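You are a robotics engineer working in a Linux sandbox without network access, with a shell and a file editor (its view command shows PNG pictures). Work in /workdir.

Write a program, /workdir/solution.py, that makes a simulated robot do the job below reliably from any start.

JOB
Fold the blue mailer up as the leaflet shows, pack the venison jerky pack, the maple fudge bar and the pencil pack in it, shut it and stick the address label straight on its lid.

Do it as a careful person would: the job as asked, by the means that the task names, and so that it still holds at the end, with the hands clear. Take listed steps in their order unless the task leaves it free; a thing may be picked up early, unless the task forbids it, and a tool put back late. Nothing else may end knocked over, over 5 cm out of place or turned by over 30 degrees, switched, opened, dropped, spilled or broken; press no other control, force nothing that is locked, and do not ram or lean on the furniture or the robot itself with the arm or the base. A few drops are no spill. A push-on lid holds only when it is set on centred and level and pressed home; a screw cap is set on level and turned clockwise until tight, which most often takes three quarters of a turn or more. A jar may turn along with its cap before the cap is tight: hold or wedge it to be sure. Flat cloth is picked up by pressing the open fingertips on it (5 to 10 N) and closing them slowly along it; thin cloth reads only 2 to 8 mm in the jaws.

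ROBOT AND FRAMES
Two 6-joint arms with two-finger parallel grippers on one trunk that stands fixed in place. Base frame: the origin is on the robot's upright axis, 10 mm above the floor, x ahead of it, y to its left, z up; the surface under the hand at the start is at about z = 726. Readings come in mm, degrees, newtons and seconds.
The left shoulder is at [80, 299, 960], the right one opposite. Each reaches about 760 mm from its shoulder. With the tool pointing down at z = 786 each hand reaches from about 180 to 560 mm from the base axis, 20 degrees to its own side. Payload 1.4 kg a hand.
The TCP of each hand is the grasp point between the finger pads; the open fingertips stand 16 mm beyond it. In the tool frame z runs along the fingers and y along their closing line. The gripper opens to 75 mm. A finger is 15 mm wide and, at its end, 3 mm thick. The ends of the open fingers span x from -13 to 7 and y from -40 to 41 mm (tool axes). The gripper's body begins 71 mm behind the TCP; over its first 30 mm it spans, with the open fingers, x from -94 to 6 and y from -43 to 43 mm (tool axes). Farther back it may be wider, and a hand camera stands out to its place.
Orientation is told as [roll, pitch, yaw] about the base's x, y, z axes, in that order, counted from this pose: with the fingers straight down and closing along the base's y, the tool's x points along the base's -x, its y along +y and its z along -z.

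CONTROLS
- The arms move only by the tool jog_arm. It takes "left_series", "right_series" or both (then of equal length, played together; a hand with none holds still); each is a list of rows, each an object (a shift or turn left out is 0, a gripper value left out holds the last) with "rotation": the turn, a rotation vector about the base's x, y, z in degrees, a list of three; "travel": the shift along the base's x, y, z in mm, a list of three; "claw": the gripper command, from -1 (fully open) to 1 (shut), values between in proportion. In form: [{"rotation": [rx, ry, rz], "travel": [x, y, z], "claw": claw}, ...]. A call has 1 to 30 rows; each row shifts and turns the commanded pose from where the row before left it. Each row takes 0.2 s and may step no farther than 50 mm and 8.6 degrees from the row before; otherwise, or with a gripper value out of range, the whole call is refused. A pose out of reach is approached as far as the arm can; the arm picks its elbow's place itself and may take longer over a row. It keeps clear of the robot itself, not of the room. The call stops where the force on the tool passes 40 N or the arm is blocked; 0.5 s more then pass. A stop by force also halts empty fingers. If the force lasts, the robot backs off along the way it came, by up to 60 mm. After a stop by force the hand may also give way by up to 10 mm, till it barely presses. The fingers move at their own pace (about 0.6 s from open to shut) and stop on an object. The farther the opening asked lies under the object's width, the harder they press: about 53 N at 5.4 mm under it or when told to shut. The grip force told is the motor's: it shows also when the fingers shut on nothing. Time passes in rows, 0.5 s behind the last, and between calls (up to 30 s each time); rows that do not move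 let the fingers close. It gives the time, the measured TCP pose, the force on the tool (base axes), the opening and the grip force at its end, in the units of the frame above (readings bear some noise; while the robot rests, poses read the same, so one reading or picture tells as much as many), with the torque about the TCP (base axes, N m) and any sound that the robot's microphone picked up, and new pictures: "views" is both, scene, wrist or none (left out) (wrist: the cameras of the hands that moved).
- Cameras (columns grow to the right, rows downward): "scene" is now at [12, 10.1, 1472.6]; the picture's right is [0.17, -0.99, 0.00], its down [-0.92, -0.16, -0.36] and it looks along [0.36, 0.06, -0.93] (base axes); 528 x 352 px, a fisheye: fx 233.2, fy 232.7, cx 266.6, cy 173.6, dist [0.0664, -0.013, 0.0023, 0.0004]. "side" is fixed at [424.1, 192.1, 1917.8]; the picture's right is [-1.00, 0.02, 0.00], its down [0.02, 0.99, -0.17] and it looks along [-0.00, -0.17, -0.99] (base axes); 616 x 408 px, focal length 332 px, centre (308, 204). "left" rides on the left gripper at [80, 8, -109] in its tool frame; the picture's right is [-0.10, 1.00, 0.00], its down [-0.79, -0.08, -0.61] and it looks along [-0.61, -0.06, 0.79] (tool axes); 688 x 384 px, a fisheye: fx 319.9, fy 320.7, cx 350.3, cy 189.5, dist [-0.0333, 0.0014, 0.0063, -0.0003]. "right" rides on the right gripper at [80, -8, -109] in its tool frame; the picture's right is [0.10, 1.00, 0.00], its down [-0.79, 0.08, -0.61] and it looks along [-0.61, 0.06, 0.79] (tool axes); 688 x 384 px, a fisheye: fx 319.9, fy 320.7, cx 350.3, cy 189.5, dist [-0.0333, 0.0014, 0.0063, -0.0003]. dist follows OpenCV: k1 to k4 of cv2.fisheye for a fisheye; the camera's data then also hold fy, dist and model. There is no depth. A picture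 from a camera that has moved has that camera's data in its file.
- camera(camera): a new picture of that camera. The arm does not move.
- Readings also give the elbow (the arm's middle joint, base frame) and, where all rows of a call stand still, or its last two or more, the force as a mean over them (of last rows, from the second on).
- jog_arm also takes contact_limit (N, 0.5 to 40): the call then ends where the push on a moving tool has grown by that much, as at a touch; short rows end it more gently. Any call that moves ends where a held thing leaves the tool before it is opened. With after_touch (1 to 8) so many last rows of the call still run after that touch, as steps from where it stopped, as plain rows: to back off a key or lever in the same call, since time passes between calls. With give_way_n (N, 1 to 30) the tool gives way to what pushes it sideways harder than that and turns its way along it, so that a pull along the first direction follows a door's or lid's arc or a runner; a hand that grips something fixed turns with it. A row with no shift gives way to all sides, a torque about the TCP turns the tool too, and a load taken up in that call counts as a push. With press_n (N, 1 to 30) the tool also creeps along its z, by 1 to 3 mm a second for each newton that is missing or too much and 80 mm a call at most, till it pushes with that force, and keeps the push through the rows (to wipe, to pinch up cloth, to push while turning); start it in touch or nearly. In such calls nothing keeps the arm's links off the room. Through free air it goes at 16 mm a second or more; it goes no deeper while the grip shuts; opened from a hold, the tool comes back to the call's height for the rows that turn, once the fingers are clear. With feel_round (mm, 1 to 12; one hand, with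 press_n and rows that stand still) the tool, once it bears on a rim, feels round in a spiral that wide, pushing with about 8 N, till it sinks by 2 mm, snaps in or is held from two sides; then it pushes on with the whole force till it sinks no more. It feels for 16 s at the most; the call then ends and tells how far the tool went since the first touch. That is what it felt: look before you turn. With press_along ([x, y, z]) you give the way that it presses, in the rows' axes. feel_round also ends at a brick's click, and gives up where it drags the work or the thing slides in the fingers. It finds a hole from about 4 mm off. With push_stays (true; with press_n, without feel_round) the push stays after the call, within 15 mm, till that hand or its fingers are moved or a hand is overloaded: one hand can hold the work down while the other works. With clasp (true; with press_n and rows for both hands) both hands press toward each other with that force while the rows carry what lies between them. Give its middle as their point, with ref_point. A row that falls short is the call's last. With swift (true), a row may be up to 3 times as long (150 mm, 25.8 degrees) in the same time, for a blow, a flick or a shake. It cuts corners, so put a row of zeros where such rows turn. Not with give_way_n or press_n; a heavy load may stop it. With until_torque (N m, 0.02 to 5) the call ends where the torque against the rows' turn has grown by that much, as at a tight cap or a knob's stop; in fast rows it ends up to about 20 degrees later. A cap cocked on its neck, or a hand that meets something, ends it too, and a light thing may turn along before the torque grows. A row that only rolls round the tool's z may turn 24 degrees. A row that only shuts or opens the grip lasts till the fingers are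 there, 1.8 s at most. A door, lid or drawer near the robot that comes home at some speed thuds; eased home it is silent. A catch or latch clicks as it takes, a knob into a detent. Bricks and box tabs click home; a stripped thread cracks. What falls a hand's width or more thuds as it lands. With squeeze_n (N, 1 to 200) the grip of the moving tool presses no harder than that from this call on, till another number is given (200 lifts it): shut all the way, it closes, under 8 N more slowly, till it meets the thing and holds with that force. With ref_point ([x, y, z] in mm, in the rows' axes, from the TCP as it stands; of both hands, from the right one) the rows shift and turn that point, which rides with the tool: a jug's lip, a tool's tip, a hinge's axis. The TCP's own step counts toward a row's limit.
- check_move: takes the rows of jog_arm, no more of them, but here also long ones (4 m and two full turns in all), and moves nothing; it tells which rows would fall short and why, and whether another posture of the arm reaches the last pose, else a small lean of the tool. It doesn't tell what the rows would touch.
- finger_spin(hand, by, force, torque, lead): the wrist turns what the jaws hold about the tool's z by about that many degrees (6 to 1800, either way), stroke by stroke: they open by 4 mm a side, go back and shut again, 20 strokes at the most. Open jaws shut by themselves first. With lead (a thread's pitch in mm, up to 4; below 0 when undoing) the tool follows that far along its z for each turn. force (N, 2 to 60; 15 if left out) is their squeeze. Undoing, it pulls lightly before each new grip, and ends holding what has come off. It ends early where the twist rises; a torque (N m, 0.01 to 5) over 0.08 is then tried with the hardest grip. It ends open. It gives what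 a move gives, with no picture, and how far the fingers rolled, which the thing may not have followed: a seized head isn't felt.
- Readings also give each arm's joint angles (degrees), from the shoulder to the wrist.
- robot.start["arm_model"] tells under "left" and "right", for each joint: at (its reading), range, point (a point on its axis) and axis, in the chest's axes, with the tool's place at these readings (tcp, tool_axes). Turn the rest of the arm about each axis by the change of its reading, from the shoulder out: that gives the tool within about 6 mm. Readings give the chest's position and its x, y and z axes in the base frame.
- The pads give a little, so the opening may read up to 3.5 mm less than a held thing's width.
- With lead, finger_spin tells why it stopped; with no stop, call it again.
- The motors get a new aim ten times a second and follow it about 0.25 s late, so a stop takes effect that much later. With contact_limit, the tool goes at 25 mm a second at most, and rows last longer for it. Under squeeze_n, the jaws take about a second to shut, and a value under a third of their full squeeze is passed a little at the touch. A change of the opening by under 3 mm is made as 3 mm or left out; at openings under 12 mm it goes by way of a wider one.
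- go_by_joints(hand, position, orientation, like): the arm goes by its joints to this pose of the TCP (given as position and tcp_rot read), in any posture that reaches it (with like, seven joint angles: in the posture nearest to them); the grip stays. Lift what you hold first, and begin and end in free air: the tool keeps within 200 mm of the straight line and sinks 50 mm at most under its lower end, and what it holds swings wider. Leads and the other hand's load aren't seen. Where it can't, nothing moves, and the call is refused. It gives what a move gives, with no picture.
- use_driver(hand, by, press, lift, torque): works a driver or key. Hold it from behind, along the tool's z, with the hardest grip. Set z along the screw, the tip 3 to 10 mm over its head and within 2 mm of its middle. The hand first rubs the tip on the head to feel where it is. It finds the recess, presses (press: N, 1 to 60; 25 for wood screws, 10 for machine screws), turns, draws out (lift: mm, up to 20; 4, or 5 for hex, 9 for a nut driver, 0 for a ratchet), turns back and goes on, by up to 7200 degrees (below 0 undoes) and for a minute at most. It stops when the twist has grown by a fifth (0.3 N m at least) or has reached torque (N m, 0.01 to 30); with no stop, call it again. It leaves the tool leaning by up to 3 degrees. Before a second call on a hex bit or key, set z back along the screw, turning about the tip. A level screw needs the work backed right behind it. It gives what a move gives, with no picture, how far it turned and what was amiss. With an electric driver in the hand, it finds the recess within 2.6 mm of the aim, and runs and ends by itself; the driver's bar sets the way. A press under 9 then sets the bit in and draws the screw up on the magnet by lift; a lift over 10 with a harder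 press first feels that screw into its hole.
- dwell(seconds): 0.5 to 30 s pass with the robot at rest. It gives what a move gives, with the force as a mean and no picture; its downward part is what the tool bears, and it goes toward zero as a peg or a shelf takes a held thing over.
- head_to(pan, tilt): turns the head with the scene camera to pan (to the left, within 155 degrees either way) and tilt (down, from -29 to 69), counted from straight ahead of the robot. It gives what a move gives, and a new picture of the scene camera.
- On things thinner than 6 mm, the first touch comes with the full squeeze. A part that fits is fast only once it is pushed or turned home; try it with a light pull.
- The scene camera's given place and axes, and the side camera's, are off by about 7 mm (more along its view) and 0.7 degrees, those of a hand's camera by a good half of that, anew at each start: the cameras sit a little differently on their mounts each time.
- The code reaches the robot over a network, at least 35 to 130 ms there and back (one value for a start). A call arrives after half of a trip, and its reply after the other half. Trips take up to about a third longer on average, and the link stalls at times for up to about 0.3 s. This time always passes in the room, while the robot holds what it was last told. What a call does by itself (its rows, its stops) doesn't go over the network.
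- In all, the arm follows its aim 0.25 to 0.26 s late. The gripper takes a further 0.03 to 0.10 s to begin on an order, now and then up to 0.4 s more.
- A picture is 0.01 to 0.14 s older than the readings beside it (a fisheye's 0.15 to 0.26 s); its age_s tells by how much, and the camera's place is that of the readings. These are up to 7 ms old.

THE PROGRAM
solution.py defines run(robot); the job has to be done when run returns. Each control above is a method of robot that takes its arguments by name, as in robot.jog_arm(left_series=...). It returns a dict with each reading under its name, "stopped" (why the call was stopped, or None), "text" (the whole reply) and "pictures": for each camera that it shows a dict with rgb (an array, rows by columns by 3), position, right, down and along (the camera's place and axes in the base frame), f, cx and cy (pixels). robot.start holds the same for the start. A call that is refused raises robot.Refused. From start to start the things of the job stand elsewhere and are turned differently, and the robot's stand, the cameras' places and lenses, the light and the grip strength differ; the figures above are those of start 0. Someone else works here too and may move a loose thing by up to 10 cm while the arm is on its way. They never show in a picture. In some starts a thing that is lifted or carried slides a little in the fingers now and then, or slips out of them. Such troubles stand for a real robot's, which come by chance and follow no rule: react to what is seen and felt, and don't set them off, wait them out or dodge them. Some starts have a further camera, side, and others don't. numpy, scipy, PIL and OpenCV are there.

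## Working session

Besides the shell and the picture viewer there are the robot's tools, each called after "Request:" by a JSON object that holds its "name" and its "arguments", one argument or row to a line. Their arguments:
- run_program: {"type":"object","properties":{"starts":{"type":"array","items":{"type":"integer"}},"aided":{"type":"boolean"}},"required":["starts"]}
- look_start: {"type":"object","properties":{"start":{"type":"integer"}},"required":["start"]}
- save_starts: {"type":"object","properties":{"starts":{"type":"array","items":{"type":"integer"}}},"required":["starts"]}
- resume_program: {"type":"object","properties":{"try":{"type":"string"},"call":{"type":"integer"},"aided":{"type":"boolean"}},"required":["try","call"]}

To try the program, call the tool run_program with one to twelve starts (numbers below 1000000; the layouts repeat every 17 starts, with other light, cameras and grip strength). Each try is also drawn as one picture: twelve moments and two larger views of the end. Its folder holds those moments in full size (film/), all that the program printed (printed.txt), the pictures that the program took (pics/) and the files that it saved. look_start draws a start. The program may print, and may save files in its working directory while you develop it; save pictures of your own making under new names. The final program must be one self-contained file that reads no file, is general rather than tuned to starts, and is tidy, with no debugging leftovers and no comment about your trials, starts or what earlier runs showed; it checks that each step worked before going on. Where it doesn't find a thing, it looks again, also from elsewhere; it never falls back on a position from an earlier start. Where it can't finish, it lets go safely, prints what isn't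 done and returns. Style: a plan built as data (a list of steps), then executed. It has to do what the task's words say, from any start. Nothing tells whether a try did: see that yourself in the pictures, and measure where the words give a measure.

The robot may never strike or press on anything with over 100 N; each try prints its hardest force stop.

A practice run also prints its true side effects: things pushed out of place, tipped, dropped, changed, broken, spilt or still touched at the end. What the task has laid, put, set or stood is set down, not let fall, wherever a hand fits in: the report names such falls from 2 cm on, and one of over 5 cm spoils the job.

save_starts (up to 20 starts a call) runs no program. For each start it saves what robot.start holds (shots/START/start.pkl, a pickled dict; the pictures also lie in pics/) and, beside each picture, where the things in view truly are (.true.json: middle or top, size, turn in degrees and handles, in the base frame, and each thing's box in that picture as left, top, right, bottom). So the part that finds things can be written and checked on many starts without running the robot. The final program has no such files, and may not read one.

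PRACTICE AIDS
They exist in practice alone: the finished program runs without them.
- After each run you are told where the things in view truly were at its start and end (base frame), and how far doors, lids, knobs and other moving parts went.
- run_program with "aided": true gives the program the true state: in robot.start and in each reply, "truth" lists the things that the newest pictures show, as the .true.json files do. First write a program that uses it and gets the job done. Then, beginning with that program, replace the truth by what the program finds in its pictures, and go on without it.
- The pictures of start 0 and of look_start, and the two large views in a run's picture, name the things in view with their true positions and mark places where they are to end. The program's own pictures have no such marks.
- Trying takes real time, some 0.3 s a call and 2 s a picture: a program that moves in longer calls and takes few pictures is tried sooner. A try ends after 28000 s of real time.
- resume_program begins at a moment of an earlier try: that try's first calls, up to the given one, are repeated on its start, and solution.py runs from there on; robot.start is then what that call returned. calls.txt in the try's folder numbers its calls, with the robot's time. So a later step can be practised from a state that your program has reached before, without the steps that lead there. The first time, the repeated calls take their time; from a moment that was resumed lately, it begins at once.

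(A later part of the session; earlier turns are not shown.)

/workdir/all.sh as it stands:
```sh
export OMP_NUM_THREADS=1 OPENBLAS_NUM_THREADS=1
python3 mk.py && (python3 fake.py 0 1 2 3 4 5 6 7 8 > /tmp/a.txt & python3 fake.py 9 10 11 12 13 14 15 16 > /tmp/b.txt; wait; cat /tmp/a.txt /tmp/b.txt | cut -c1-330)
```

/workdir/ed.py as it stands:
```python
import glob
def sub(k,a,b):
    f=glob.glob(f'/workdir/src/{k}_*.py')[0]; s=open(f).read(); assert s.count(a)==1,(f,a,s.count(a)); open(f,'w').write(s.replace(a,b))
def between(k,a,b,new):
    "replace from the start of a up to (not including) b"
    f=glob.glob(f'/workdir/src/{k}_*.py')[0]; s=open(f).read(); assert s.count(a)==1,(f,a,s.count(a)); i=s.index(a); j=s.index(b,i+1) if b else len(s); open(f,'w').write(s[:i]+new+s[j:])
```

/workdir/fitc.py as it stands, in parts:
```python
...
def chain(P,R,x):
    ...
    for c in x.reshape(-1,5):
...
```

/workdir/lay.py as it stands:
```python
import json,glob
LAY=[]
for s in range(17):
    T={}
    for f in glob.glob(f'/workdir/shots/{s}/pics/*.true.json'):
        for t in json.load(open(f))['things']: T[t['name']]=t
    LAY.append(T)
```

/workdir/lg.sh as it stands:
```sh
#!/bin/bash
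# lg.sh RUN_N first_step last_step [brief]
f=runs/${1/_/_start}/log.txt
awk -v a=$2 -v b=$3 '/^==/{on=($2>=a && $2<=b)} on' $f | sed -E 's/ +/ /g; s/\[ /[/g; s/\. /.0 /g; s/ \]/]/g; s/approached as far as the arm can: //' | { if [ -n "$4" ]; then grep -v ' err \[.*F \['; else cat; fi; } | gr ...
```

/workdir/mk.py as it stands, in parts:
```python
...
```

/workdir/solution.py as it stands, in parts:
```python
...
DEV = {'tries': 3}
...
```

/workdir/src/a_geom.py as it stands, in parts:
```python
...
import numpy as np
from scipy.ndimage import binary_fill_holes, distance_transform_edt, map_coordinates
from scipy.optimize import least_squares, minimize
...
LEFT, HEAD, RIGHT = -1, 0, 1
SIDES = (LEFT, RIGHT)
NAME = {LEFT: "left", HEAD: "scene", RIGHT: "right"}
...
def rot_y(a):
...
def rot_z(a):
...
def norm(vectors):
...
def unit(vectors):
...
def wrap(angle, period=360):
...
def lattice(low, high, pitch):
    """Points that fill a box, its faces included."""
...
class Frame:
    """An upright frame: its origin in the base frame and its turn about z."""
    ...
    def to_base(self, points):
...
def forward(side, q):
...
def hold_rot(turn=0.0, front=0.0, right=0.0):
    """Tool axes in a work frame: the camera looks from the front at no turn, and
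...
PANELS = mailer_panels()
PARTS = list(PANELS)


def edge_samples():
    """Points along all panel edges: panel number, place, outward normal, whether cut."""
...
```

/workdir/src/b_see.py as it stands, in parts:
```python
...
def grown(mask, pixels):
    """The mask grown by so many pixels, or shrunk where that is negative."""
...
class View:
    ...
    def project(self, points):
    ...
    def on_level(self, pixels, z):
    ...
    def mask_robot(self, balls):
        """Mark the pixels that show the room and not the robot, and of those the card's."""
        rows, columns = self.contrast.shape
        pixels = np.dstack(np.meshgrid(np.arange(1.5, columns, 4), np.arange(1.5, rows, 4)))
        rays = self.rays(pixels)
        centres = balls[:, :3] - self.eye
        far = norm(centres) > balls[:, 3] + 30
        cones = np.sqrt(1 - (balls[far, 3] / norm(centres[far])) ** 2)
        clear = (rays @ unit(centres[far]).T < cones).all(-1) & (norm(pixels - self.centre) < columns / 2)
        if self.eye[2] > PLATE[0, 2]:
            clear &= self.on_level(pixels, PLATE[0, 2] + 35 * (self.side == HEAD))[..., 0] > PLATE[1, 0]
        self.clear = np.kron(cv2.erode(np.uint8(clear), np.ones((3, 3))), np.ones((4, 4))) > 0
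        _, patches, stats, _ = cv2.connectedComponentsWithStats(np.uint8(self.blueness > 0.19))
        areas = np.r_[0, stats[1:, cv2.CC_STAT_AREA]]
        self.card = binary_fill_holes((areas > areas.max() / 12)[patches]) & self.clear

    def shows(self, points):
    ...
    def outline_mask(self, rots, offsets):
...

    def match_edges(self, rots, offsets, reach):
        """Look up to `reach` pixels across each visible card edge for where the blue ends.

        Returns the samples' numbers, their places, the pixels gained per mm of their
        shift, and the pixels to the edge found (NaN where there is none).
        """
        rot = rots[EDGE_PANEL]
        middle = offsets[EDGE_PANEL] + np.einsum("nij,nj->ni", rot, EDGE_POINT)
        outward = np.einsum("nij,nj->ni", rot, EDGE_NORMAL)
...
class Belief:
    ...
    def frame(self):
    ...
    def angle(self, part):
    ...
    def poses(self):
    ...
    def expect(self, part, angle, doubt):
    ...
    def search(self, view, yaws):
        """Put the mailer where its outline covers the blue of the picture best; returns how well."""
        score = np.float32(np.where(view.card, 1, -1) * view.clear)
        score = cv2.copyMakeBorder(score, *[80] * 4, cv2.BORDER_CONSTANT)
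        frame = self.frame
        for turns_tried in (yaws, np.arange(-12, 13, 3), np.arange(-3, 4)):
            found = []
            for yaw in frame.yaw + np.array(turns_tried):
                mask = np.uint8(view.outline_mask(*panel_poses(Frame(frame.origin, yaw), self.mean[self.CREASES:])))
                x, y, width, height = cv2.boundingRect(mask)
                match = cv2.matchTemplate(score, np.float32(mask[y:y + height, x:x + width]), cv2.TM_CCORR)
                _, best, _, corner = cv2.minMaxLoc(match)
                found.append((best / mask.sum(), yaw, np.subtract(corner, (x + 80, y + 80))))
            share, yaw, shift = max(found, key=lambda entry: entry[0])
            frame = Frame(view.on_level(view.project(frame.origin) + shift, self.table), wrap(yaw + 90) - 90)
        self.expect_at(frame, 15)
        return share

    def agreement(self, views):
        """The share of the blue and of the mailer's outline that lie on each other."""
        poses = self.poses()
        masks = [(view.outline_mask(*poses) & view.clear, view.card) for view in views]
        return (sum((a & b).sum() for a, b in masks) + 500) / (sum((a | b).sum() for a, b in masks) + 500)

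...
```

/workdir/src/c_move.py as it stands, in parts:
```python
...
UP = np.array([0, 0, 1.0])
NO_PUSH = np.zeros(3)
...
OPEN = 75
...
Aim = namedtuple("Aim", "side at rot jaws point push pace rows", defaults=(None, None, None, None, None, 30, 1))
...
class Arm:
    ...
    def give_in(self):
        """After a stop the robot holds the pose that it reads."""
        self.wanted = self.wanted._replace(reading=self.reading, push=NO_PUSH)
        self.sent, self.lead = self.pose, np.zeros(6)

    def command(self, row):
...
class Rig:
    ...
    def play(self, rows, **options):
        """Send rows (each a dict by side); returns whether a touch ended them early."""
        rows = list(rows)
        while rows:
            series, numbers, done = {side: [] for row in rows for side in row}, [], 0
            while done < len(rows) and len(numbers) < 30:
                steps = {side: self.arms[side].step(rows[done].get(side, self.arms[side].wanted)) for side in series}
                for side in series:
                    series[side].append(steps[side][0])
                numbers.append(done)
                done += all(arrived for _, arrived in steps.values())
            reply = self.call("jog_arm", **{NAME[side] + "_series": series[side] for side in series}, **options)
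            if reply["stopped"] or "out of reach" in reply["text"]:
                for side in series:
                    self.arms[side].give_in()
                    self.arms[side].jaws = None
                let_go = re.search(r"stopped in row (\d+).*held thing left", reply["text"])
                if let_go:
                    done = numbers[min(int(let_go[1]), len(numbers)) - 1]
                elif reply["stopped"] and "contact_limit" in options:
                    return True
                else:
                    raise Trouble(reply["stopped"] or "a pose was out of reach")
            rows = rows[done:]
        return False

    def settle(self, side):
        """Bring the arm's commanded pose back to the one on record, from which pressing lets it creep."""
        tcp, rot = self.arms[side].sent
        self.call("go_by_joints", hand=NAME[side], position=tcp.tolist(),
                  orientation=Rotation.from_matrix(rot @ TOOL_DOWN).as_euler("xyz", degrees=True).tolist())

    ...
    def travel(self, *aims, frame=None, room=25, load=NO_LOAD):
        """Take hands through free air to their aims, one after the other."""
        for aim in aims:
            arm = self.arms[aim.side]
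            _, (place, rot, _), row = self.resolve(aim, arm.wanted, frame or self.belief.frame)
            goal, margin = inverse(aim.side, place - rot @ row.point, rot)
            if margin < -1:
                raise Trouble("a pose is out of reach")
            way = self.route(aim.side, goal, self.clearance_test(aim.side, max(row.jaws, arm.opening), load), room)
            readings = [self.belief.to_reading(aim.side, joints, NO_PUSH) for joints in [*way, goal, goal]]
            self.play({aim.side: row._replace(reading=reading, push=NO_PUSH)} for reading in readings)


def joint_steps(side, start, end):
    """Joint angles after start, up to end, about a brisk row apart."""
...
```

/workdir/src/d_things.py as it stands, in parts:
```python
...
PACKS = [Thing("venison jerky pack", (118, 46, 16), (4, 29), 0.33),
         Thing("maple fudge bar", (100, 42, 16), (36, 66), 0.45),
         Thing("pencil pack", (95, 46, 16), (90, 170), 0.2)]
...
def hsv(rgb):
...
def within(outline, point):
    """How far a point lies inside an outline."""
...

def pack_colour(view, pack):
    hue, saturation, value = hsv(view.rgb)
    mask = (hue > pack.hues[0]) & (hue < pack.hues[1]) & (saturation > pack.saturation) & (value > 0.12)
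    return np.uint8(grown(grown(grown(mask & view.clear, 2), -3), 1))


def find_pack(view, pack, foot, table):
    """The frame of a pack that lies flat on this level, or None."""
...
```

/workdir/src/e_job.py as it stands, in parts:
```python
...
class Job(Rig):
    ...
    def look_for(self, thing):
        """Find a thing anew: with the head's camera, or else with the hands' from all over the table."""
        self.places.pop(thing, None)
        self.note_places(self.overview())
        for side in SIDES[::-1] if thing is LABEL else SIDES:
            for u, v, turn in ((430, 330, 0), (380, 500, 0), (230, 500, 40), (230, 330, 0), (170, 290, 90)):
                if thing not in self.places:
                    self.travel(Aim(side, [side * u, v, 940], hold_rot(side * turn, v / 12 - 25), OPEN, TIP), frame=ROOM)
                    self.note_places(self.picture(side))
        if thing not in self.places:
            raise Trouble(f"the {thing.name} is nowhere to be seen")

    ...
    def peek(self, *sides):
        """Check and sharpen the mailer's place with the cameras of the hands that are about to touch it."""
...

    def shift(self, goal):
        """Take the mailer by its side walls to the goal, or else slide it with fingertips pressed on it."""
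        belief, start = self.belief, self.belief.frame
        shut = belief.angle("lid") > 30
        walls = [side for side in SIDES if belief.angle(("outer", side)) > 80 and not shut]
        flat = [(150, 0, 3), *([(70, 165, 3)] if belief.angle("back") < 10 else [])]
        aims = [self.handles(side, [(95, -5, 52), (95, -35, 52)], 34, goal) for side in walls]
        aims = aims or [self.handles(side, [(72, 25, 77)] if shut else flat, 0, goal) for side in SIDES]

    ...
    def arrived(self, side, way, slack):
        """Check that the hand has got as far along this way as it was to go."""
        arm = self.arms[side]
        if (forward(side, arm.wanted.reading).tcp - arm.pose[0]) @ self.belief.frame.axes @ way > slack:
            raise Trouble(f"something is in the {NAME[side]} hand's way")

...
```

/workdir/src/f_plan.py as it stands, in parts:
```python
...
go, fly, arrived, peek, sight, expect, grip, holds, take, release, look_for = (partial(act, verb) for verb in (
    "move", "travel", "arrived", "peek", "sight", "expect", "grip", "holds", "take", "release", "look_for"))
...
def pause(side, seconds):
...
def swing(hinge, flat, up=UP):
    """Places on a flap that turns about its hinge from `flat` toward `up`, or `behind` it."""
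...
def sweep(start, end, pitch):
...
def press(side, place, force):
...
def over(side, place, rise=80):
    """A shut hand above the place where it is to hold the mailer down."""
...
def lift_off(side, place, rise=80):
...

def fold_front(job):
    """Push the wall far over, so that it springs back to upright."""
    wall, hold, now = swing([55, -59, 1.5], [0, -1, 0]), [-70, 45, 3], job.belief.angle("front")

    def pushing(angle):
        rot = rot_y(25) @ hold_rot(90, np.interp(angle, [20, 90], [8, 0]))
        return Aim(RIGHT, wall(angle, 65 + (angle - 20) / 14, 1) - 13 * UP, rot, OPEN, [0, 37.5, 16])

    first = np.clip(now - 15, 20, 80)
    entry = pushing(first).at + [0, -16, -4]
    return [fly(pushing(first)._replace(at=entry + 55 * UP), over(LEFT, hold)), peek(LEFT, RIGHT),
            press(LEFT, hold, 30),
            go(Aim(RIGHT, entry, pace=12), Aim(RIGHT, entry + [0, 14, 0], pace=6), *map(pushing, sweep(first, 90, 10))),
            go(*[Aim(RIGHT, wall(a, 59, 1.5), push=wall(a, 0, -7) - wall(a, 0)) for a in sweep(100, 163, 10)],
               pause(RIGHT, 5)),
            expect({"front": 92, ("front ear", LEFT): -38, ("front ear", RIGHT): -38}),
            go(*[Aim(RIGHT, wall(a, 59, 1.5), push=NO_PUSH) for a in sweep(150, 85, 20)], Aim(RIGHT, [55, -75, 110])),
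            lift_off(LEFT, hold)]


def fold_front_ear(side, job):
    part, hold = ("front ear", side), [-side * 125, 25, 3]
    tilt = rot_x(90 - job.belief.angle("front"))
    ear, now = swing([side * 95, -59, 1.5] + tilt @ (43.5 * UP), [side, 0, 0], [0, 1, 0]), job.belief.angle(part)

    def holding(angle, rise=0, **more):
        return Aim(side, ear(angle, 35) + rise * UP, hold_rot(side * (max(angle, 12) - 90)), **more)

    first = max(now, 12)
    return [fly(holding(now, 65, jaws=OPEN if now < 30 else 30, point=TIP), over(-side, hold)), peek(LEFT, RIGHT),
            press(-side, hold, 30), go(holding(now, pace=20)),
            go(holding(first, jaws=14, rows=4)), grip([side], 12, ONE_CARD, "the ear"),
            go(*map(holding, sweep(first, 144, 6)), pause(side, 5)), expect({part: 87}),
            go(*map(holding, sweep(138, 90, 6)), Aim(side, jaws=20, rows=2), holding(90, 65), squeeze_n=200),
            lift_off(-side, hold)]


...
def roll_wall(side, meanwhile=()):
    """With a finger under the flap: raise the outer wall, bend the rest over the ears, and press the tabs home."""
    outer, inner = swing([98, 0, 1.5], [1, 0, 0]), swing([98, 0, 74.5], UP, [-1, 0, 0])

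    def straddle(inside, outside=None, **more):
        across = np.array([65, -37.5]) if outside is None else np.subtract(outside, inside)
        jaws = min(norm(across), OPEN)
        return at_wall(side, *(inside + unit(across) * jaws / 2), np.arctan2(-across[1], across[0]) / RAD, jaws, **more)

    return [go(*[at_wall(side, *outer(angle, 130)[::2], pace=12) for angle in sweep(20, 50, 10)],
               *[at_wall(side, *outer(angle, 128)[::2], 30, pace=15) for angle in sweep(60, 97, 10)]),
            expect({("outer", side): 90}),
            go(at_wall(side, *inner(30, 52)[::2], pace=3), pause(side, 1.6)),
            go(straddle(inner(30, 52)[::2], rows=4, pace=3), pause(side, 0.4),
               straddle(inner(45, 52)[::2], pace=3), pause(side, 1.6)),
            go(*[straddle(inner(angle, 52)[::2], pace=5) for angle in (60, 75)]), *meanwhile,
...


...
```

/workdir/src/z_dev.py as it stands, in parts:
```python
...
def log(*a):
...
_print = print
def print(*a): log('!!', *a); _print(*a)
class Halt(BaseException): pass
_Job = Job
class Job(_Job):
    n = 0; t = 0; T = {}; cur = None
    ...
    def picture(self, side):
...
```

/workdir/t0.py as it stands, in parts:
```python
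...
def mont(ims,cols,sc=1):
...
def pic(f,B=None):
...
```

```bash
cd /workdir; cat > /tmp/e.py <<'E'
from ed import *
between('f','def fold_front(job)','def fold_front_ear','''def fold_front(job):
    """Push the wall far over, so that it springs back to upright."""
    wall, hold, now = swing([70, -59, 1.5], [0, -1, 0]), [-38, 45, 3], job.belief.angle("front")

    def pushing(angle):
        rot = rot_y(25) @ hold_rot(90, np.interp(angle, [20, 90], [8, 0]))
        return Aim(RIGHT, wall(angle, 70, 1) - 15 * UP, rot, OPEN, [0, 37.5, 16], [0, 2.5 + angle / 30, 0], rows=3)

    first = np.clip(now - 15, 20, 80)
    entry = pushing(first).at + [0, -12, -4]
    return [fly(pushing(first)._replace(at=entry + 55 * UP), over(LEFT, hold)), peek(LEFT, RIGHT),
            press(LEFT, hold, 30),
            go(Aim(RIGHT, entry, pace=12), Aim(RIGHT, entry + [0, 12, 0], push=[0, 3, 0], pace=4),
               *map(pushing, sweep(first, 90, 10))),
            go(*[Aim(RIGHT, wall(a, 59, 1.5), push=wall(a, 0, -7) - wall(a, 0)) for a in sweep(100, 163, 10)],
               pause(RIGHT, 5)),
            expect({"front": 92, ("front ear", LEFT): -38, ("front ear", RIGHT): -38}),
            go(*[Aim(RIGHT, wall(a, 59, 1.5), push=NO_PUSH) for a in sweep(150, 85, 20)], Aim(RIGHT, wall(82, 110))),
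            lift_off(LEFT, hold)]


''')
sub('f','''    def straddle(inside, outside=None, **more):
        across = np.array([65, -37.5]) if outside is None else np.subtract(outside, inside)
''','''    def straddle(inside, outside=None, spread=1.0, **more):
        across = spread * np.array([65, -37.5]) if outside is None else np.subtract(outside, inside)
''')
sub('f','''            go(straddle(inner(30, 52)[::2], rows=4, pace=3), pause(side, 0.4),
''','''            go(*[straddle(inner(30, 50)[::2], spread=share, rows=2) for share in sweep(0.16, 1, 0.17)],
''')
sub('c','''                for side in series:
                    self.arms[side].give_in()
                    self.arms[side].jaws = None
''','''                for side in SIDES if "force" in str(reply["stopped"]) else series:
                    self.arms[side].give_in()
''')
sub('c','''        self.sent, self.lead = self.pose, np.zeros(6)
''','''        self.sent, self.lead, self.jaws = self.pose, np.zeros(6), None

    @property
    def lag(self):
        """The way from where the hand is to where it should be."""
        return forward(self.side, self.wanted.reading).tcp - self.pose[0]
''')
sub('c','''for reading in readings)
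''','''for reading in readings)
            if norm(arm.lag) > 7:
                self.settle(aim.side)
''')
sub('c','from which pressing lets it creep','from which stops and pressing take it')
sub('e','''        arm = self.arms[side]
        if (forward(side, arm.wanted.reading).tcp - arm.pose[0]) @ self.belief''','''        if self.arms[side].lag @ self.belief''')
sub('z','''    def shift(self, goal):''','''    def settle(self, side):
        if norm(self.arms[side].lag) > 14 or 'travel' in [f.name for f in traceback.extract_stack()]: log('!! settle', NAME[side], self.n, self.arms[side].lag)
        super().settle(side)
    def shift(self, goal):''')
sub('z',"def print(*a): log('!!', *a); _print(*a)","""def print(*a):
    log('!!', *a); SAID.append(a)
    if SAID[-4:].count(a) > 3 and 'tries' in DEV: raise Halt
SAID = []""")
E
PYTHONPATH=. python3 /tmp/e.py; cat fake.py | head -80; bash all.sh | grep -v "Not done" | uniq
```

```text
"""kinematic dry run of the dev build: fake.py starts..."""
import pickle,numpy as np,os,sys,time,glob,cv2
from scipy.spatial.transform import Rotation as Rot
from lay import LAY
EDGE={2:290,8:280,9:265,4:265,10:265,15:265,13:250,7:230}; LEAF={12:620,5:680,6:670,16:680,0:720,1:710}
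class Fake:
    class Refused(Exception): pass
    def __init__(s,st):
        s.start=pickle.load(open(f'/workdir/shots/{st}/start.pkl','rb')); s.start['fake']=1; s.r=dict(s.start,text='',stopped=None,truth=list(LAY[st].values())); s.n=0; s.pics=0
    def jog_arm(s,**k):
        for h in ('left','right'):
            p=np.array(s.r[h+'_position']); R=Rot.from_euler('xyz',s.r[h+'_tcp_rot'],degrees=True)
            for row in k.get(h+'_series',[]):
                assert np.linalg.norm(row['travel'])<=50 and np.linalg.norm(row['rotation'])<=8.6
                p=p+row['travel']; R=Rot.from_rotvec(row['rotation'],degrees=True)*R
                if 'claw' in row: s.r[h+'_grip_width']=round(37.5*(1-row['claw']),1)
            s.r[h+'_position']=p; s.r[h+'_tcp_rot']=R.as_euler('xyz',degrees=True)
        s.r['t']+=.6+.2*max(len(k.get(h+'_series',[])) for h in ('left','right')); s.n+=1
        return dict(s.r)
    def camera(s,**k): s.pics+=1; return dict(s.r)
    head_to=dwell=go_by_joints=camera
def patch(G,st):
    L=LAY[st]; J,B,Frame,lat=G['Job'],G['Belief'],G['Frame'],G['lattice']; z=L['blue mailer']['centre'][2]-1
    fr=lambda n,h=0:Frame([*L[n]['centre'][:2],z+h],L[n]['yaw'])
    def cal(s):
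        s.overview(); s.belief.mean[84:88]=[*fr('blue mailer').origin,L['blue mailer']['yaw']]; s.facts.add('calibrated'); s.earlier=s.belief.mean.copy(); e=EDGE.get(st,212); x=LEAF.get(st,780)
        s.table=np.float32([[e,-700],[900,-700],[900,700],[e,700]])
        M=G['MAP']; H=np.zeros(M.shape[:2])
        def box(F,lo,hi,h): p=F.to_local(M)[...,:2]; H[((p>lo)&(p<hi)).all(-1)]=h
        box(fr('maple fudge bar'),[-88,-138],[88,138],20); box(fr('address label'),[-58,-18],[90,125],82); box(fr('address label'),[-58,-48],[75,110],82); box(Frame([x,20 if st==12 else 200,0],13 if st==12 else 0),[0,-320 if st==12 else -430],[300,0],260)
        s.clutter=G['Clutter'](H,z)
        s.places={t:s.spot(t,V(0)) for t in G['PACKS']+[G['LABEL']]}; s.clicks=2
        G['table_layout']=lambda *a:(s.table,s.clutter)
    J.calibrate=cal; B.update=lambda *a:1; B.agreement=lambda *a:1; J.holds=lambda *a:None
    class V:
        def __init__(s,side,*a): s.side=side
        def mask_robot(s,*a): pass
    G['View']=V; B.place=lambda *a:None
    W={t.name:fr(t.name,74 if 'label' in t.name else 4) for t in G['PACKS']+[G['LABEL']]}
    J.spot=lambda s,t,v:Frame(W[t.name].origin,W[t.name].yaw)
    def look(s,t):
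        s.overview(); f=W[t.name]; a=np.sign(f.axes[0,1]); W[t.name]=Frame(f.to_base([0,-a*72,0]),f.yaw); s.places[t]=s.spot(t,0); G['log']('   drag to 0 0 0 PULL')
    J.look_for=look; rel=J.release
    def release(s,a): s.facts.add(s.taken[0]); rel(s,a)
    J.release=release; P=G['PLAN']
    for i,p in enumerate(P):
        for t in G['PACKS']+[G['LABEL']]:
            if t.name in p.name: P[i]=p._replace(test=lambda j,t=t:t in j.facts)
        if 'right wall\'s two' in p.name: P[i]=p._replace(test=lambda j,i=i:j.cur==i)
    if os.path.exists('/workdir/fake2.py'): exec(open('/workdir/fake2.py').read(),dict(locals(),np=np))
if __name__=='__main__':
    for st in sys.argv[1:]:
        os.system(f'rm -rf /tmp/dry/{st}'); os.makedirs(f'/tmp/dry/{st}'); os.chdir(f'/tmp/dry/{st}'); G={}; exec(compile(open('/workdir/solution.py').read(),'/workdir/solution.py','exec'),G); patch(G,int(st))
        t=time.time(); f=Fake(int(st)); G['run'](f); o=''
        for l in open('log.txt'):
            if l[:2]=='==': k=l.split()[1]
            if 'drag to' in l: w=l.replace('[',' ').replace(']',' ').split(); o+=' %s:(%.0f,%.0f,%s)'%(k,float(w[2]),float(w[3]),w[5])
            if 'arms' in l[:9]: o+=' <%s %s>'%(k,l.split()[1])
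            if 'spare' in l and min(float(l.split()[1]),float(l.split()[3])+5)<4: o+=' [%s! %s %s]'%(k,l.split()[1],l.split()[3])
        print(st,'calls',f.n,'pics',f.pics,'sim %.0f cpu %.0f'%(f.r['t'],time.time()-t),o)
0 calls 264 pics 111 sim 709 cpu 9  1:(380,-10,-90) 16:(472,-14,-90)
1 calls 306 pics 143 sim 836 cpu 16  1:(379,-114,-112) 2:(378,-112,-90) 4:(355,-105,-104) 7:(319,-97,-117) 9:(353,-98,-90) 11:(428,-32,-78) 16:(468,-18,-90)
2 calls 292 pics 132 sim 808 cpu 15  1:(401,-124,-96) 7:(359,-91,-132) 8:(396,-148,-56) <8 -8> <8 -9> <8 -16> <8 -9> <8 -8> 9:(412,-103,-70) [9! -18 21] 16:(469,-18,-90)
3 calls 263 pics 111 sim 708 cpu 8  3:(394,14,-88) 16:(464,-28,-90)
4 calls 278 pics 119 sim 758 cpu 10  1:(369,10,-90) 11:(415,79,-90) 13:(0,0,PULL) 16:(458,-17,-90)
5 calls 262 pics 111 sim 711 cpu 8  1:(359,-6,-90) 16:(459,-26,-91)
6 calls 315 pics 150 sim 859 cpu 17  1:(356,-120,-56) <1 -9> <1 -9> <1 -18> <1 -18> <1 -10> 2:(341,-106,-62) 3:(334,-100,-87) 4:(332,-125,-101) 7:(328,-69,-78) 9:(348,-111,-90) [9! 1 16] 11:(427,-43,-80) 16:(465,-30,-90)
7 calls 287 pics 129 sim 772 cpu 12  2:(395,-65,-101) 7:(355,-69,-90) 9:(409,-66,-78) 11:(429,6,-80) 16:(472,-13,-90)
8 calls 281 pics 125 sim 753 cpu 10  3:(400,-101,-104) 7:(356,-49,-135) 9:(356,-89,-90) 16:(458,-22,-90)
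9 calls 271 pics 115 sim 744 cpu 9  1:(383,-34,-92) 15:(0,0,PULL) 16:(454,-23,-91)
10 calls 273 pics 118 sim 751 cpu 10  1:(384,-36,-93) 9:(387,-55,-84) 16:(471,-19,-90)
11 calls 264 pics 111 sim 719 cpu 8  2:(399,20,-88) 16:(472,-14,-90)
12 calls 175 pics 109 sim 473 cpu 23  1:(390,-137,-140) 2:(327,-173,-69) 2:(307,-151,-61) 2:(316,-142,-61) [2! 2 15] 3:(325,-167,-86) 4:(324,-150,-101) [4! 1 15] 7:(307,-113,-133) [9! -69 27] [9! -69 27] 9:(334,-146,-90) [9! -13 -2] [9! -13 -2] [9! -13 -2] [9! -13 -2]
13 calls 281 pics 125 sim 764 cpu 12  2:(393,-117,-99) 7:(318,-96,-114) 9:(353,-105,-89) [9! 2 16] 16:(465,-16,-90)
14 calls 274 pics 118 sim 752 cpu 10  3:(362,-70,-95) 9:(378,-66,-86) 16:(466,-20,-90)
15 calls 270 pics 115 sim 740 cpu 8  1:(381,-28,-92) 15:(0,0,PULL) 16:(458,-23,-90)
16 calls 281 pics 125 sim 775 cpu 11  1:(355,-66,-55) 3:(343,-27,-90) 9:(359,-26,-90) 16:(463,-25,-90)
```

```bash
cd /workdir; ./lg.sh 071_5 13 14 | grep -v "spot.* s " | cut -c1-110 | head -62; ./lg.sh 071_5 15 21 | grep "inspect\|peek" | cut -c1-130;  ls runs/071_start5/p*.pkl | tail -3
```

```text
== 13 pack the venison jerky pack call 331 t674
 spare 92 lying 127
 333 spot venis l [0.1 5.4 -0.0]
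 334 t679 l [11.5 -1.8 60.5] err [1.1 -1.8 -1.6] F [0.9 -0.0 1.2] g 68.2
 335 spot venis l [0.6 3.4 -1.4]
 336 t681 l [1.3 0.1 2.7] err [1.3 0.1 -0.3] F [1.1 -0.4 1.7] g 68.2
 337 veni[484, 371, 752] y-4 t0
 337 t684 l [-316.7 61.0 6.4] err [0.2 -0.7 -0.6] F [-0.6 -0.6 1.5] g 45.5
 338 t685 l [-316.7 61.0 6.4] err [0.2 -0.7 -0.6] F [0.1 -0.9 1.4] g 45.5
 339 veni[464, 371, 860] y-4 t0
 339 t687 l [19.5 0.0 110.4] err [0.4 0.0 -0.9] F [-0.9 -0.3 -2.1] g 45.5
 340 veni[399, 78, 871] y-90 t12
 342 peek [418.6 57.4 740.0 -90.4] err [-0.4 0.4 -1.0 -0.4] lwt 90/84 liw 90/95 rwt 90/94 riw 90/85 fit 0.93
 343 veni[426, 56, 756] y-90 t12
 343 t695 l [1.4 5.9 11.3] err [1.4 -1.1 0.9] F [-3.7 -4.6 4.8] g 45.5
 344 veni[426, 56, 751] y-90 t0 blue[418, 57, 742] y-90 t0
 344 t697 l [1.5 6.5 12.2] err [1.5 -0.5 1.8] F [0.3 1.6 0.8] g 55.4
 345 t699 l [-18.2 -15.2 113.4] err [0.5 -0.2 -0.7] F [0.0 -1.0 -0.6] g 55.4
 351 inspect 0.86 [418.6 57.5 740.0 -90.3] err [0.6 0.5 -1.0 -0.3] lwt 90/84 liw 90/95 rwt 90/94 riw 90/85 fit
== 14 pack the maple fudge bar call 351 t706
 spare 100 lying 127
 356 spot venis l None
 356 spot maple l None
 356 spot penci l None
 356 spot addre l None
 358 spot venis l None
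 358 spot maple l None
 358 spot penci l None
 358 spot addre l None
 360 spot venis l None
 360 spot maple l None
 360 spot penci l None
 360 spot addre l None
 362 spot venis l None
 362 spot maple l [0.7 2.7 1.8]
 362 spot penci l [2.0 3.4 2.5]
 362 spot addre l None
 368 inspect 0.86 [419.2 58.0 740.0 -90.2] err [1.2 1.0 -1.0 -0.2] lwt 90/84 liw 90/95 rwt 90/94 riw 90/85 fit
== 14 pack the maple fudge bar call 368 t739
 spare 91 lying 127
 370 spot maple l [-0.9 6.0 -0.3]
 371 t745 l [10.7 -2.1 62.6] err [0.3 -2.1 0.5] F [0.2 0.3 0.6] g 63.7
 372 spot maple l [-0.3 4.8 -0.7]
 373 t747 l [1.0 -0.6 2.4] err [1.0 -0.6 -0.6] F [2.2 0.7 -0.3] g 63.7
 374 mapl[493, 451, 752] y-6 t0
 374 t751 l [-396.9 71.2 5.5] err [-0.6 0.8 -1.5] F [-1.1 -0.8 0.9] g 41.2
 375 t752 l [-396.9 71.2 5.5] err [-0.6 0.8 -1.5] F [0.2 -0.5 1.2] g 41.2
 376 mapl[472, 452, 861] y-7 t0
 376 t754 l [20.1 -0.4 111.1] err [1.0 -0.4 -0.2] F [0.2 0.2 -2.6] g 41.2
 377 mapl[403, 73, 873] y-90 t12
 379 peek [418.0 57.2 740.0 -90.2] err [-0.0 0.2 -1.0 -0.2] lwt 90/84 liw 90/95 rwt 90/94 riw 90/85 fit 0.98
 380 mapl[425, 56, 772] y-91 t12
 380 t762 l [0.3 6.4 26.8] err [0.3 -0.6 0.4] F [-2.4 -2.7 1.1] g 41.2
 381 mapl[425, 56, 767] y-91 t0
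 381 t764 l [0.6 6.1 27.0] err [0.6 -0.9 0.6] F [0.7 0.2 -0.1] g 51.1
 382 t765 l [-15.0 -10.5 114.7] err [0.9 1.3 0.1] F [0.0 0.0 -2.1] g 51.1
 388 inspect 0.86 [418.9 57.9 740.0 -90.3] err [0.9 0.9 -1.0 -0.3] lwt 90/84 liw 90/95 rwt 90/94 riw 90/85 fit
 399 peek [417.9 57.5 740.0 -90.2] err [-0.1 0.5 -1.0 -0.2] lwt 90/84 liw 90/95 rwt 90/94 riw 90/85 fit 0.96
 408 inspect 0.86 [418.9 57.6 740.0 -90.2] err [0.9 0.6 -1.0 -0.2] lwt 90/84 liw 90/95 rwt 90/94 riw 90/85 fit 0.97
 412 peek [418.4 58.7 740.0 -90.3] err [0.4 1.7 -1.0 -0.3] lwt 90/84 liw 90/95 rwt 90/94 riw 90/85 fit 0.89
 422 inspect 0.85 [447.6 -7.4 740.0 -89.7] err [-0.4 1.6 -1.0 -0.7] lwt 90/83 liw 90/96 rwt 90/93 riw 90/86 fit 0.91
 426 peek [448.7 -10.1 740.0 -89.3] err [0.7 -1.1 -1.0 -0.3] lwt 90/83 liw 90/96 rwt 90/93 riw 90/86 fit 0.92
 444 inspect 0.95 [451.6 -14.6 740.0 -89.8] err [-0.4 0.4 -1.0 0.2] lwt 90/83 liw 90/96 rwt 90/93 riw 90/86 fit 0.89
 448 peek [452.2 -15.9 740.0 -90.1] err [0.2 -0.9 -1.0 -0.1] lwt 90/83 liw 90/96 rwt 90/93 riw 90/86 fit 0.96
 459 inspect 0.96 [452.0 -15.6 740.0 -89.9] err [0.0 -0.6 -1.0 0.1] lwt 90/84 liw 90/96 rwt 90/93 riw 90/86 fit 0.93
 463 peek [452.4 -15.4 740.0 -90.3] err [0.4 -0.4 -1.0 -0.3] lwt 90/84 liw 90/96 rwt 90/93 riw 90/86 fit 0.95
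 477 inspect 0.95 [454.0 -19.7 740.0 -87.8] err [0.0 0.3 -1.0 0.2] lwt 90/84 liw 90/95 rwt 90/93 riw 90/86 fit 0.88
 489 peek [454.4 -19.6 740.0 -87.5] err [0.4 0.4 -1.0 0.5] lwt 90/84 liw 90/95 rwt 90/93 riw 90/86 fit 0.90
 507 inspect 0.82 [454.4 -19.4 740.0 -87.6] err [0.4 0.6 -1.0 0.4] fw 106/89 lfe 95/90 lwt 90/84 liw 90/95 rfe 94/90 rwt 90/93 riw
runs/071_start5/p504_l.pkl
runs/071_start5/p505_s.pkl
runs/071_start5/p506_r.pkl
```

```bash
cd /workdir; cat t0.py; cat > /tmp/t.py <<'E'
from t0 import *
ims=[]
for n in ('504_l','505_s','506_r','348_l','349_s','350_r'):
    B,v=pic('/workdir/runs/071_start5/p%s.pkl'%n); a=v.outline_mask(*B.poses())&v.clear; b=v.card
    im=v.picture['rgb'][:,:,::-1].copy(); im[~v.clear]//=3; im[a&~b]=(0,0,255); im[b&~a]=(0,255,0)
    ims.append(cv2.resize(im,(688,384)))
for n in ('356_l','358_l','360_l'):
    B,v=pic('/workdir/runs/071_start5/p%s.pkl'%n); im=v.picture['rgb'][:,:,::-1].copy(); im[~v.clear]//=2; ims.append(im)
mont(ims,3,.7)
E
PYTHONPATH=.:$PYTHONPATH python3 /tmp/t.py
```

```text
import pickle,glob,time,sys
exec(''.join(open(f).read() for f in sorted(glob.glob('/workdir/src/[a-y]_*.py'))))
np.set_printoptions(precision=2,suppress=True,linewidth=200)
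def mounts(S):
    out={}
    for s in SIDES:
        p,R=read_pose(S,s); e,A=given_pose(S['pictures'][NAME[s]]); out[s]=((e-p)@R,R.T@A)
    return out
def views(B,d,F={}):
    q={s:inverse(s,*read_pose(d,s))[0] for s in SIDES}; Z=np.zeros(3)
    balls=np.vstack([arm_balls(forward(s,B.from_reading(s,q[s],F.get(s,Z))),d[NAME[s]+'_grip_width']) for s in SIDES])
    V=[View(s,d['pictures'][n],q.get(s),F.get(s,Z)) for s,n in NAME.items() if n in d['pictures']]
    for v in V: B.place(v); v.mask_robot(balls)
    return V
def load(p): return [pickle.load(open(f,'rb')) for f in sorted(glob.glob(p))]
def draw(B,v,sc=1):
    im=cv2.resize(np.ascontiguousarray(v.picture['rgb'][:,:,::-1]),None,fx=sc,fy=sc,interpolation=cv2.INTER_CUBIC)
    i,P,g,f=v.match_edges(*B.poses(),3)
    for q,x in zip(v.project(P),f): cv2.circle(im,tuple(np.int32(((q+.5)*sc-.5)*16)),16,(0,0,255) if np.isnan(x) else (0,255,0) if abs(x)<1.2 else (0,255,255),-1,cv2.LINE_AA,4)
    return im
def mont(ims,cols,sc=1):
    H=max(i.shape[0] for i in ims);W=max(i.shape[1] for i in ims); M=np.zeros((-(-len(ims)//cols)*H,cols*W,3),np.uint8)
    for k,im in enumerate(ims): M[k//cols*H:k//cols*H+im.shape[0],k%cols*W:k%cols*W+im.shape[1]]=im
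    cv2.imwrite('/workdir/v/a.png',cv2.resize(M,None,fx=sc,fy=sc,interpolation=cv2.INTER_AREA))
TN={'front':'front wall','back':'back wall','lid':'lid','tuck':'tuck flap','front ear':'front ear','back ear':'back ear','wing':'lid wing','outer':'outer wall','ridge':'wall top','inner':'inner wall'}
def tname(p): return 'blue mailer '+(TN[p] if isinstance(p,str) else NAME[p[1]]+' '+TN[p[0]])
def bel(st):
    B=Belief(None); B.mounts,B.mean,B.cov=pickle.load(open(f'/workdir/v/b{st}.pkl','rb')); return B
def pic(f,B=None):
    d=pickle.load(open(f,'rb'))
    if B is None: B=Belief(d['mounts']); B.mean=d['mean'].copy(); B.fix_errors()
    v=View(d['side'],d['picture'],d['reading'],d['push'],d['cast']); B.place(v); v.mask_robot(d['balls']); v.T=d['T']; return B,v
```

View /workdir/v/a.png

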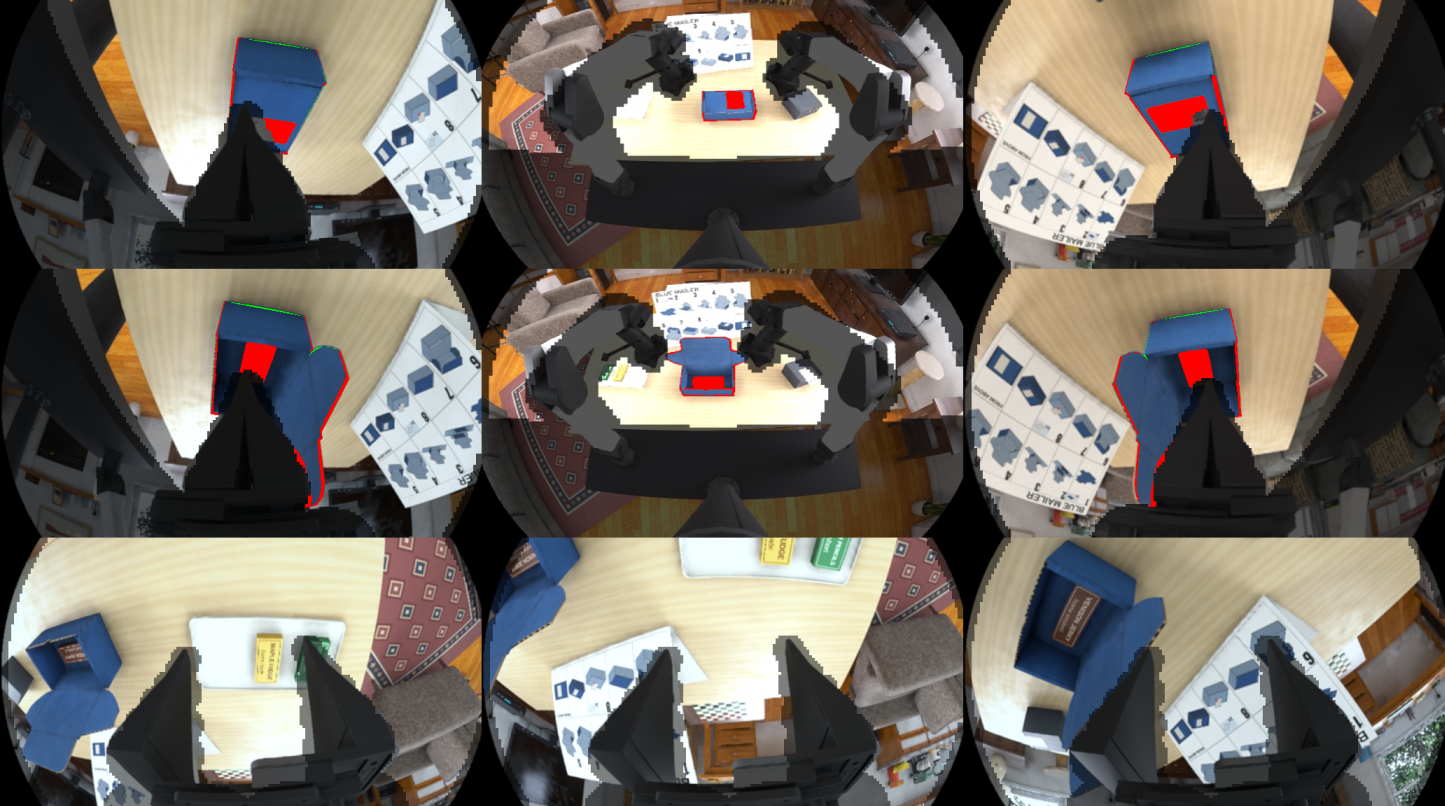

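```bash
cd /workdir; cat > /tmp/e.py <<'E'
from ed import *
sub('b','self.card = binary_fill_holes((areas > areas.max() / 12)[patches]) & self.clear','self.card = (areas > areas.max() / 12)[patches] & self.clear')
sub('a','import binary_fill_holes, distance_transform_edt','import distance_transform_edt')
sub('a','''PARTS = list(PANELS)
''','''PARTS = list(PANELS)
COVERS = {"base": lattice([-62, -20, 0], [62, 34, 50], 130),  # where the packs and the label come to hide the blue
          "lid": lattice([-16, 142, -2], [58, 240, -2], 130)}
''')
sub('b','''    def match_edges''','''    def expected_blue(self, rots, offsets):
        covered = np.zeros(self.contrast.shape, np.uint8)
        for part, corners in COVERS.items():
            pixels = self.project(offsets[PARTS.index(part)] + corners @ rots[PARTS.index(part)].T)
            cv2.fillConvexPoly(covered, cv2.convexHull(np.int32(pixels)), 1)
        return self.outline_mask(rots, offsets) & self.clear & (self.card | (covered == 0))

    def match_edges''')
sub('b','(view.outline_mask(*poses) & view.clear, view.card)','(view.expected_blue(*poses), view.card)')
sub('d','''def pack_colour(view, pack):''','''def pack_colour(view, pack, paleness=1.0):''')
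sub('d','(saturation > pack.saturation)','(saturation * paleness > pack.saturation)')
sub('d','''    found = []
    for contour in cv2.findContours(pack_colour(view, pack), cv2.RETR_EXTERNAL, cv2.CHAIN_APPROX_SIMPLE)[0]:
''','''    found, in_the_open = [], grown(np.pad(view.clear, 1), -2)[1:-1, 1:-1]
    for contour in itertools.chain(*[cv2.findContours(pack_colour(view, pack, paleness), cv2.RETR_EXTERNAL, cv2.CHAIN_APPROX_NONE)[0]
                                     for paleness in (0.85, 1, 1.25, 1.6)]):
        if in_the_open[contour[:, 0, 1], contour[:, 0, 0]].mean() < 0.6:
            continue
''')
sub('e','((430, 330, 0), (380, 500, 0), (230, 500, 40), (230, 330, 0), (170, 290, 90))','((430, 330, 0), (330, 240, 0), (480, 230, 0), (380, 440, 0), (230, 350, 0), (170, 290, 90))')
sub('e','v / 12 - 25','(v - 330) / 12')
E
PYTHONPATH=. python3 /tmp/e.py; cat > tp.py <<'E'
"""tp.py run-globs : find_pack / find_label on all stored pictures vs truth"""
from t0 import *
from multiprocessing import Pool
TB=np.float32([[215,-640],[800,-640],[800,640],[215,640]])
def one(f):
    B,v=pic(f); out=[]
    if int(f.split('/')[-1][1:-6])<58 and v.side: return out
    for p in PACKS:
        t=v.T.get(p.name)
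        if not t or t['centre'][2]>B.table+22 or norm(np.subtract(t['centre'],B.frame.origin))<100: continue
        F=Frame(t['centre'],t['yaw']); vis=v.shows(F.to_base(lattice(-np.array(p.size)/2,np.array(p.size)/2,20))).mean()
        g=find_pack(v,p,B.table+4,TB); e=g and norm(g.origin[:2]-F.origin[:2])
        out.append((f[14:-4],p.name[:3],v.side==0,round(vis,2),e and round(e,1),g and round(wrap(g.yaw-F.yaw,180),1)))
    return out
if __name__=='__main__':
    R=sum(Pool(2).map(one,[f for g in sys.argv[1:] for f in sorted(glob.glob('/workdir/runs/%s/p*.pkl'%g))]),[])
    for head in (True,False):
        for n in ('ven','map','pen'):
            r=[x for x in R if x[1]==n and x[2]==head]; vis=[x for x in r if x[3]>.95]; e=[x[4] for x in r if x[4] is not None and x[4]<25]
            print('head' if head else 'hand',n,'visible',len(vis),'missed',sum(x[4] is None for x in vis),[x[0] for x in vis if x[4] is None][::7][:3],'found',len(e),'err50/95',np.percentile(e,[50,95]),'false',len(b:=[x[0] for x in r if x[4] is not None and x[4]>=25]),b[::5][:3])
E
export OMP_NUM_THREADS=1; time PYTHONPATH=.:$PYTHONPATH python3 tp.py '071_*' '068_*'
```

```text
head ven visible 47 missed 0 [] found 51 err50/95 [4.7  6.55] false 2 ['068_start4/p354_s']
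head map visible 54 missed 0 [] found 60 err50/95 [6.2  8.23] false 4 ['071_start1/p062_s']
head pen visible 14 missed 0 [] found 31 err50/95 [ 7.   15.45] false 0 []
hand ven visible 39 missed 6 ['071_start0/p162_r'] found 46 err50/95 [3.3 8.7] false 1 ['071_start5/p201_l']
hand map visible 27 missed 4 ['071_start1/p125_r'] found 24 err50/95 [ 5.6  14.69] false 14 ['071_start1/p068_r', '071_start3/p122_r', '071_start5/p252_r']
hand pen visible 20 missed 4 ['071_start0/p111_r'] found 24 err50/95 [ 5.75 15.5 ] false 2 ['071_start3/p095_r']
real	0m11.823s
user	0m21.012s
sys	0m0.342s
```

```bash
cd /workdir; cat > tp2.py <<'E'
from t0 import *
TB=np.float32([[215,-640],[800,-640],[800,640],[215,640]]); ims=[]
for a in sys.argv[1:]:
    n,k=a.split(':'); p=[p for p in PACKS if p.name[0]==k][0]
    B,v=pic('/workdir/runs/%s.pkl'%n); im=v.picture['rgb'][:,:,::-1].copy(); im[~v.clear]//=2
    g=find_pack(v,p,B.table+4,TB)
    if g: cv2.polylines(im,[cv2.convexHull(np.int32(v.project(g.to_base(lattice(-np.array(p.size)/2,np.array(p.size)/2,200)+[0,0,8]))))],True,(255,0,255),1)
    ims.append(cv2.resize(im,(688,384)) if v.side else cv2.resize(im[50:242,60:404],(688,384)))
mont(ims,3,.7)
E
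PYTHONPATH=.:$PYTHONPATH python3 tp2.py 068_start4/p354_s:v 071_start1/p062_s:m 071_start1/p068_r:m 071_start5/p252_r:m 071_start5/p201_l:v 071_start3/p095_r:p
```

```text
(no output)
```

View /workdir/v/a.png

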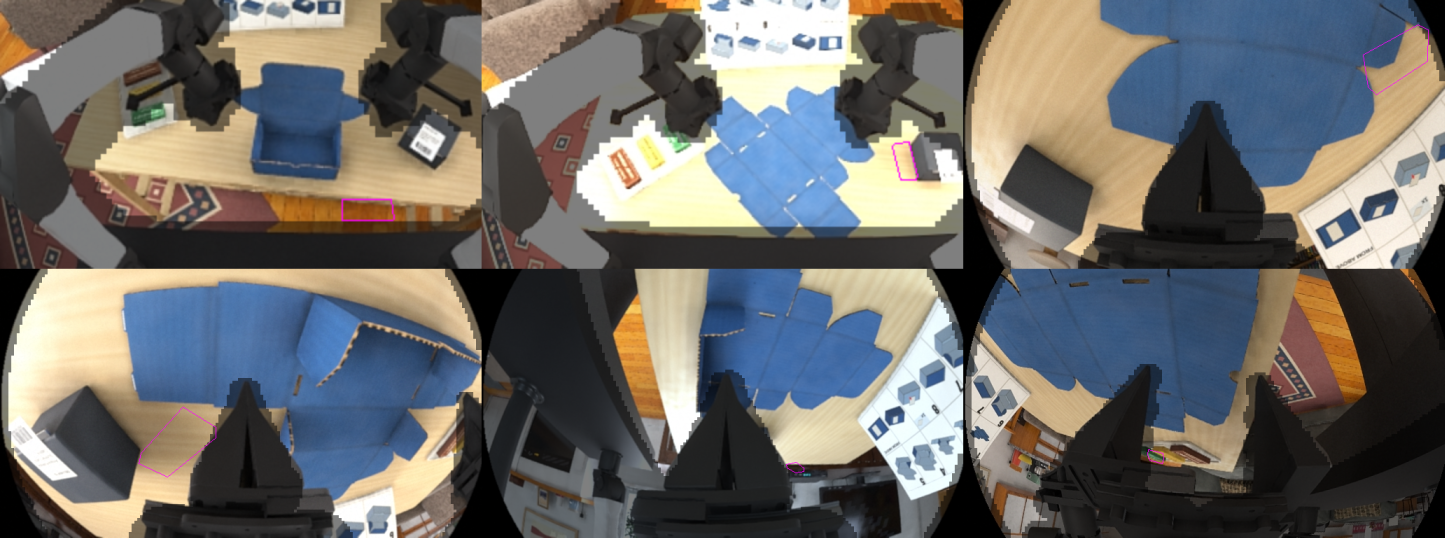

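```bash
cd /workdir; cat > /tmp/e.py <<'E'
from ed import *
between('d','def pack_colour','def find_label','''def pack_colour(view, pack, share=1.0):
    """Where the picture has the pack's hue and at least this share of its least saturation."""
    hue, saturation, value = hsv(view.rgb)
    mask = (hue > pack.hues[0]) & (hue < pack.hues[1]) & (saturation > share * pack.saturation) & (value > 0.12)
    return np.uint8(grown(grown(grown(mask & view.clear, 2), -3), 1))


def pack_outlines(view, pack):
    """Outlines of distinct, mostly unhidden patches of the pack's colour, each with its saturation."""
    in_the_open = grown(np.pad(view.clear, 1), -2)[1:-1, 1:-1]
    for share in (1.2, 1, 0.8, 0.62):  # bright light pales the colours
        for contour in cv2.findContours(pack_colour(view, pack, share), cv2.RETR_EXTERNAL, cv2.CHAIN_APPROX_NONE)[0]:
            pixels = contour[:, 0]
            inside = cv2.fillPoly(np.zeros(in_the_open.shape, np.uint8), [pixels], 1) > 0
            saturation = np.percentile(hsv(view.rgb[None, inside])[1], 70)
            if saturation > 1.25 * share * pack.saturation and in_the_open[pixels[:, 1], pixels[:, 0]].mean() > 0.6:
                yield pixels, saturation


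def find_pack(view, pack, foot, table):
    """The frame of a pack that lies flat on this level, or None."""
    length, width, height = pack.size
    corners = lattice([-length / 2, -width / 2, 0], [length / 2, width / 2, height], 25)
    ways = np.array([rot_z(angle)[:2, 0] for angle in range(0, 360, 10)]).T
    found = []
    for pixels, saturation in pack_outlines(view, pack):
        outline = np.float32(view.on_level(pixels, foot + height / 2)[:, :2])
        (x, y), (a, b), yaw = cv2.minAreaRect(outline)
        if not (0.7 < max(a, b) / length < 1.4 and 0.45 < cv2.contourArea(outline) / (length * width) < 2.2):
            continue
        scale = np.sqrt(cv2.contourArea(pixels) / cv2.contourArea(outline))
        extents = (pixels @ ways).max(0) + 0.5

        def misses(pose):
            return ((view.project(Frame([*pose[:2], foot], pose[2]).to_base(corners)) @ ways).max(0) - extents) / scale

        fit = least_squares(misses, [x, y, yaw + 90 * (b > a)], loss="soft_l1", f_scale=2)
        steep = unit(view.eye - [x, y, foot])[2] > 0.6
        if steep and np.mean(abs(fit.fun)) < 3 + 1.5 / scale and within(table, fit.x) > 15:
            found.append((np.mean(abs(fit.fun)) - 15 * saturation, *fit.x))
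    if not found:
        return None
    _, x, y, yaw = min(found)
    return Frame([x, y, foot], yaw)


''')
E
PYTHONPATH=. python3 /tmp/e.py; export OMP_NUM_THREADS=1; PYTHONPATH=.:$PYTHONPATH python3 tp.py '071_*' '06*'; python3 mk.py tries=3
```

```text
multiprocessing.pool.RemoteTraceback: 
"""
Traceback (most recent call last):
  File "/workdir/tp.py", line 6, in one
    B,v=pic(f); out=[]
        ~~~^^^
  File "/workdir/t0.py", line 31, in pic
    if B is None: B=Belief(d['mounts']); B.mean=d['mean'].copy(); B.fix_errors()
                           ~^^^^^^^^^^
TypeError: list indices must be integers or slices, not str
"""

The above exception was the direct cause of the following exception:

Traceback (most recent call last):
  File "/workdir/tp.py", line 16, in <module>
    R=sum(Pool(2).map(one,[f for g in sys.argv[1:] for f in sorted(glob.glob('/workdir/runs/%s/p*.pkl'%g))]),[])
          ~~~~~~~~~~~^^^^^^^^^^^^^^^^^^^^^^^^^^^^^^^^^^^^^^^^^^^^^^^^^^^^^^^^^^^^^^^^^^^^^^^^^^^^^^^^^^^^^^^
TypeError: list indices must be integers or slices, not str
```

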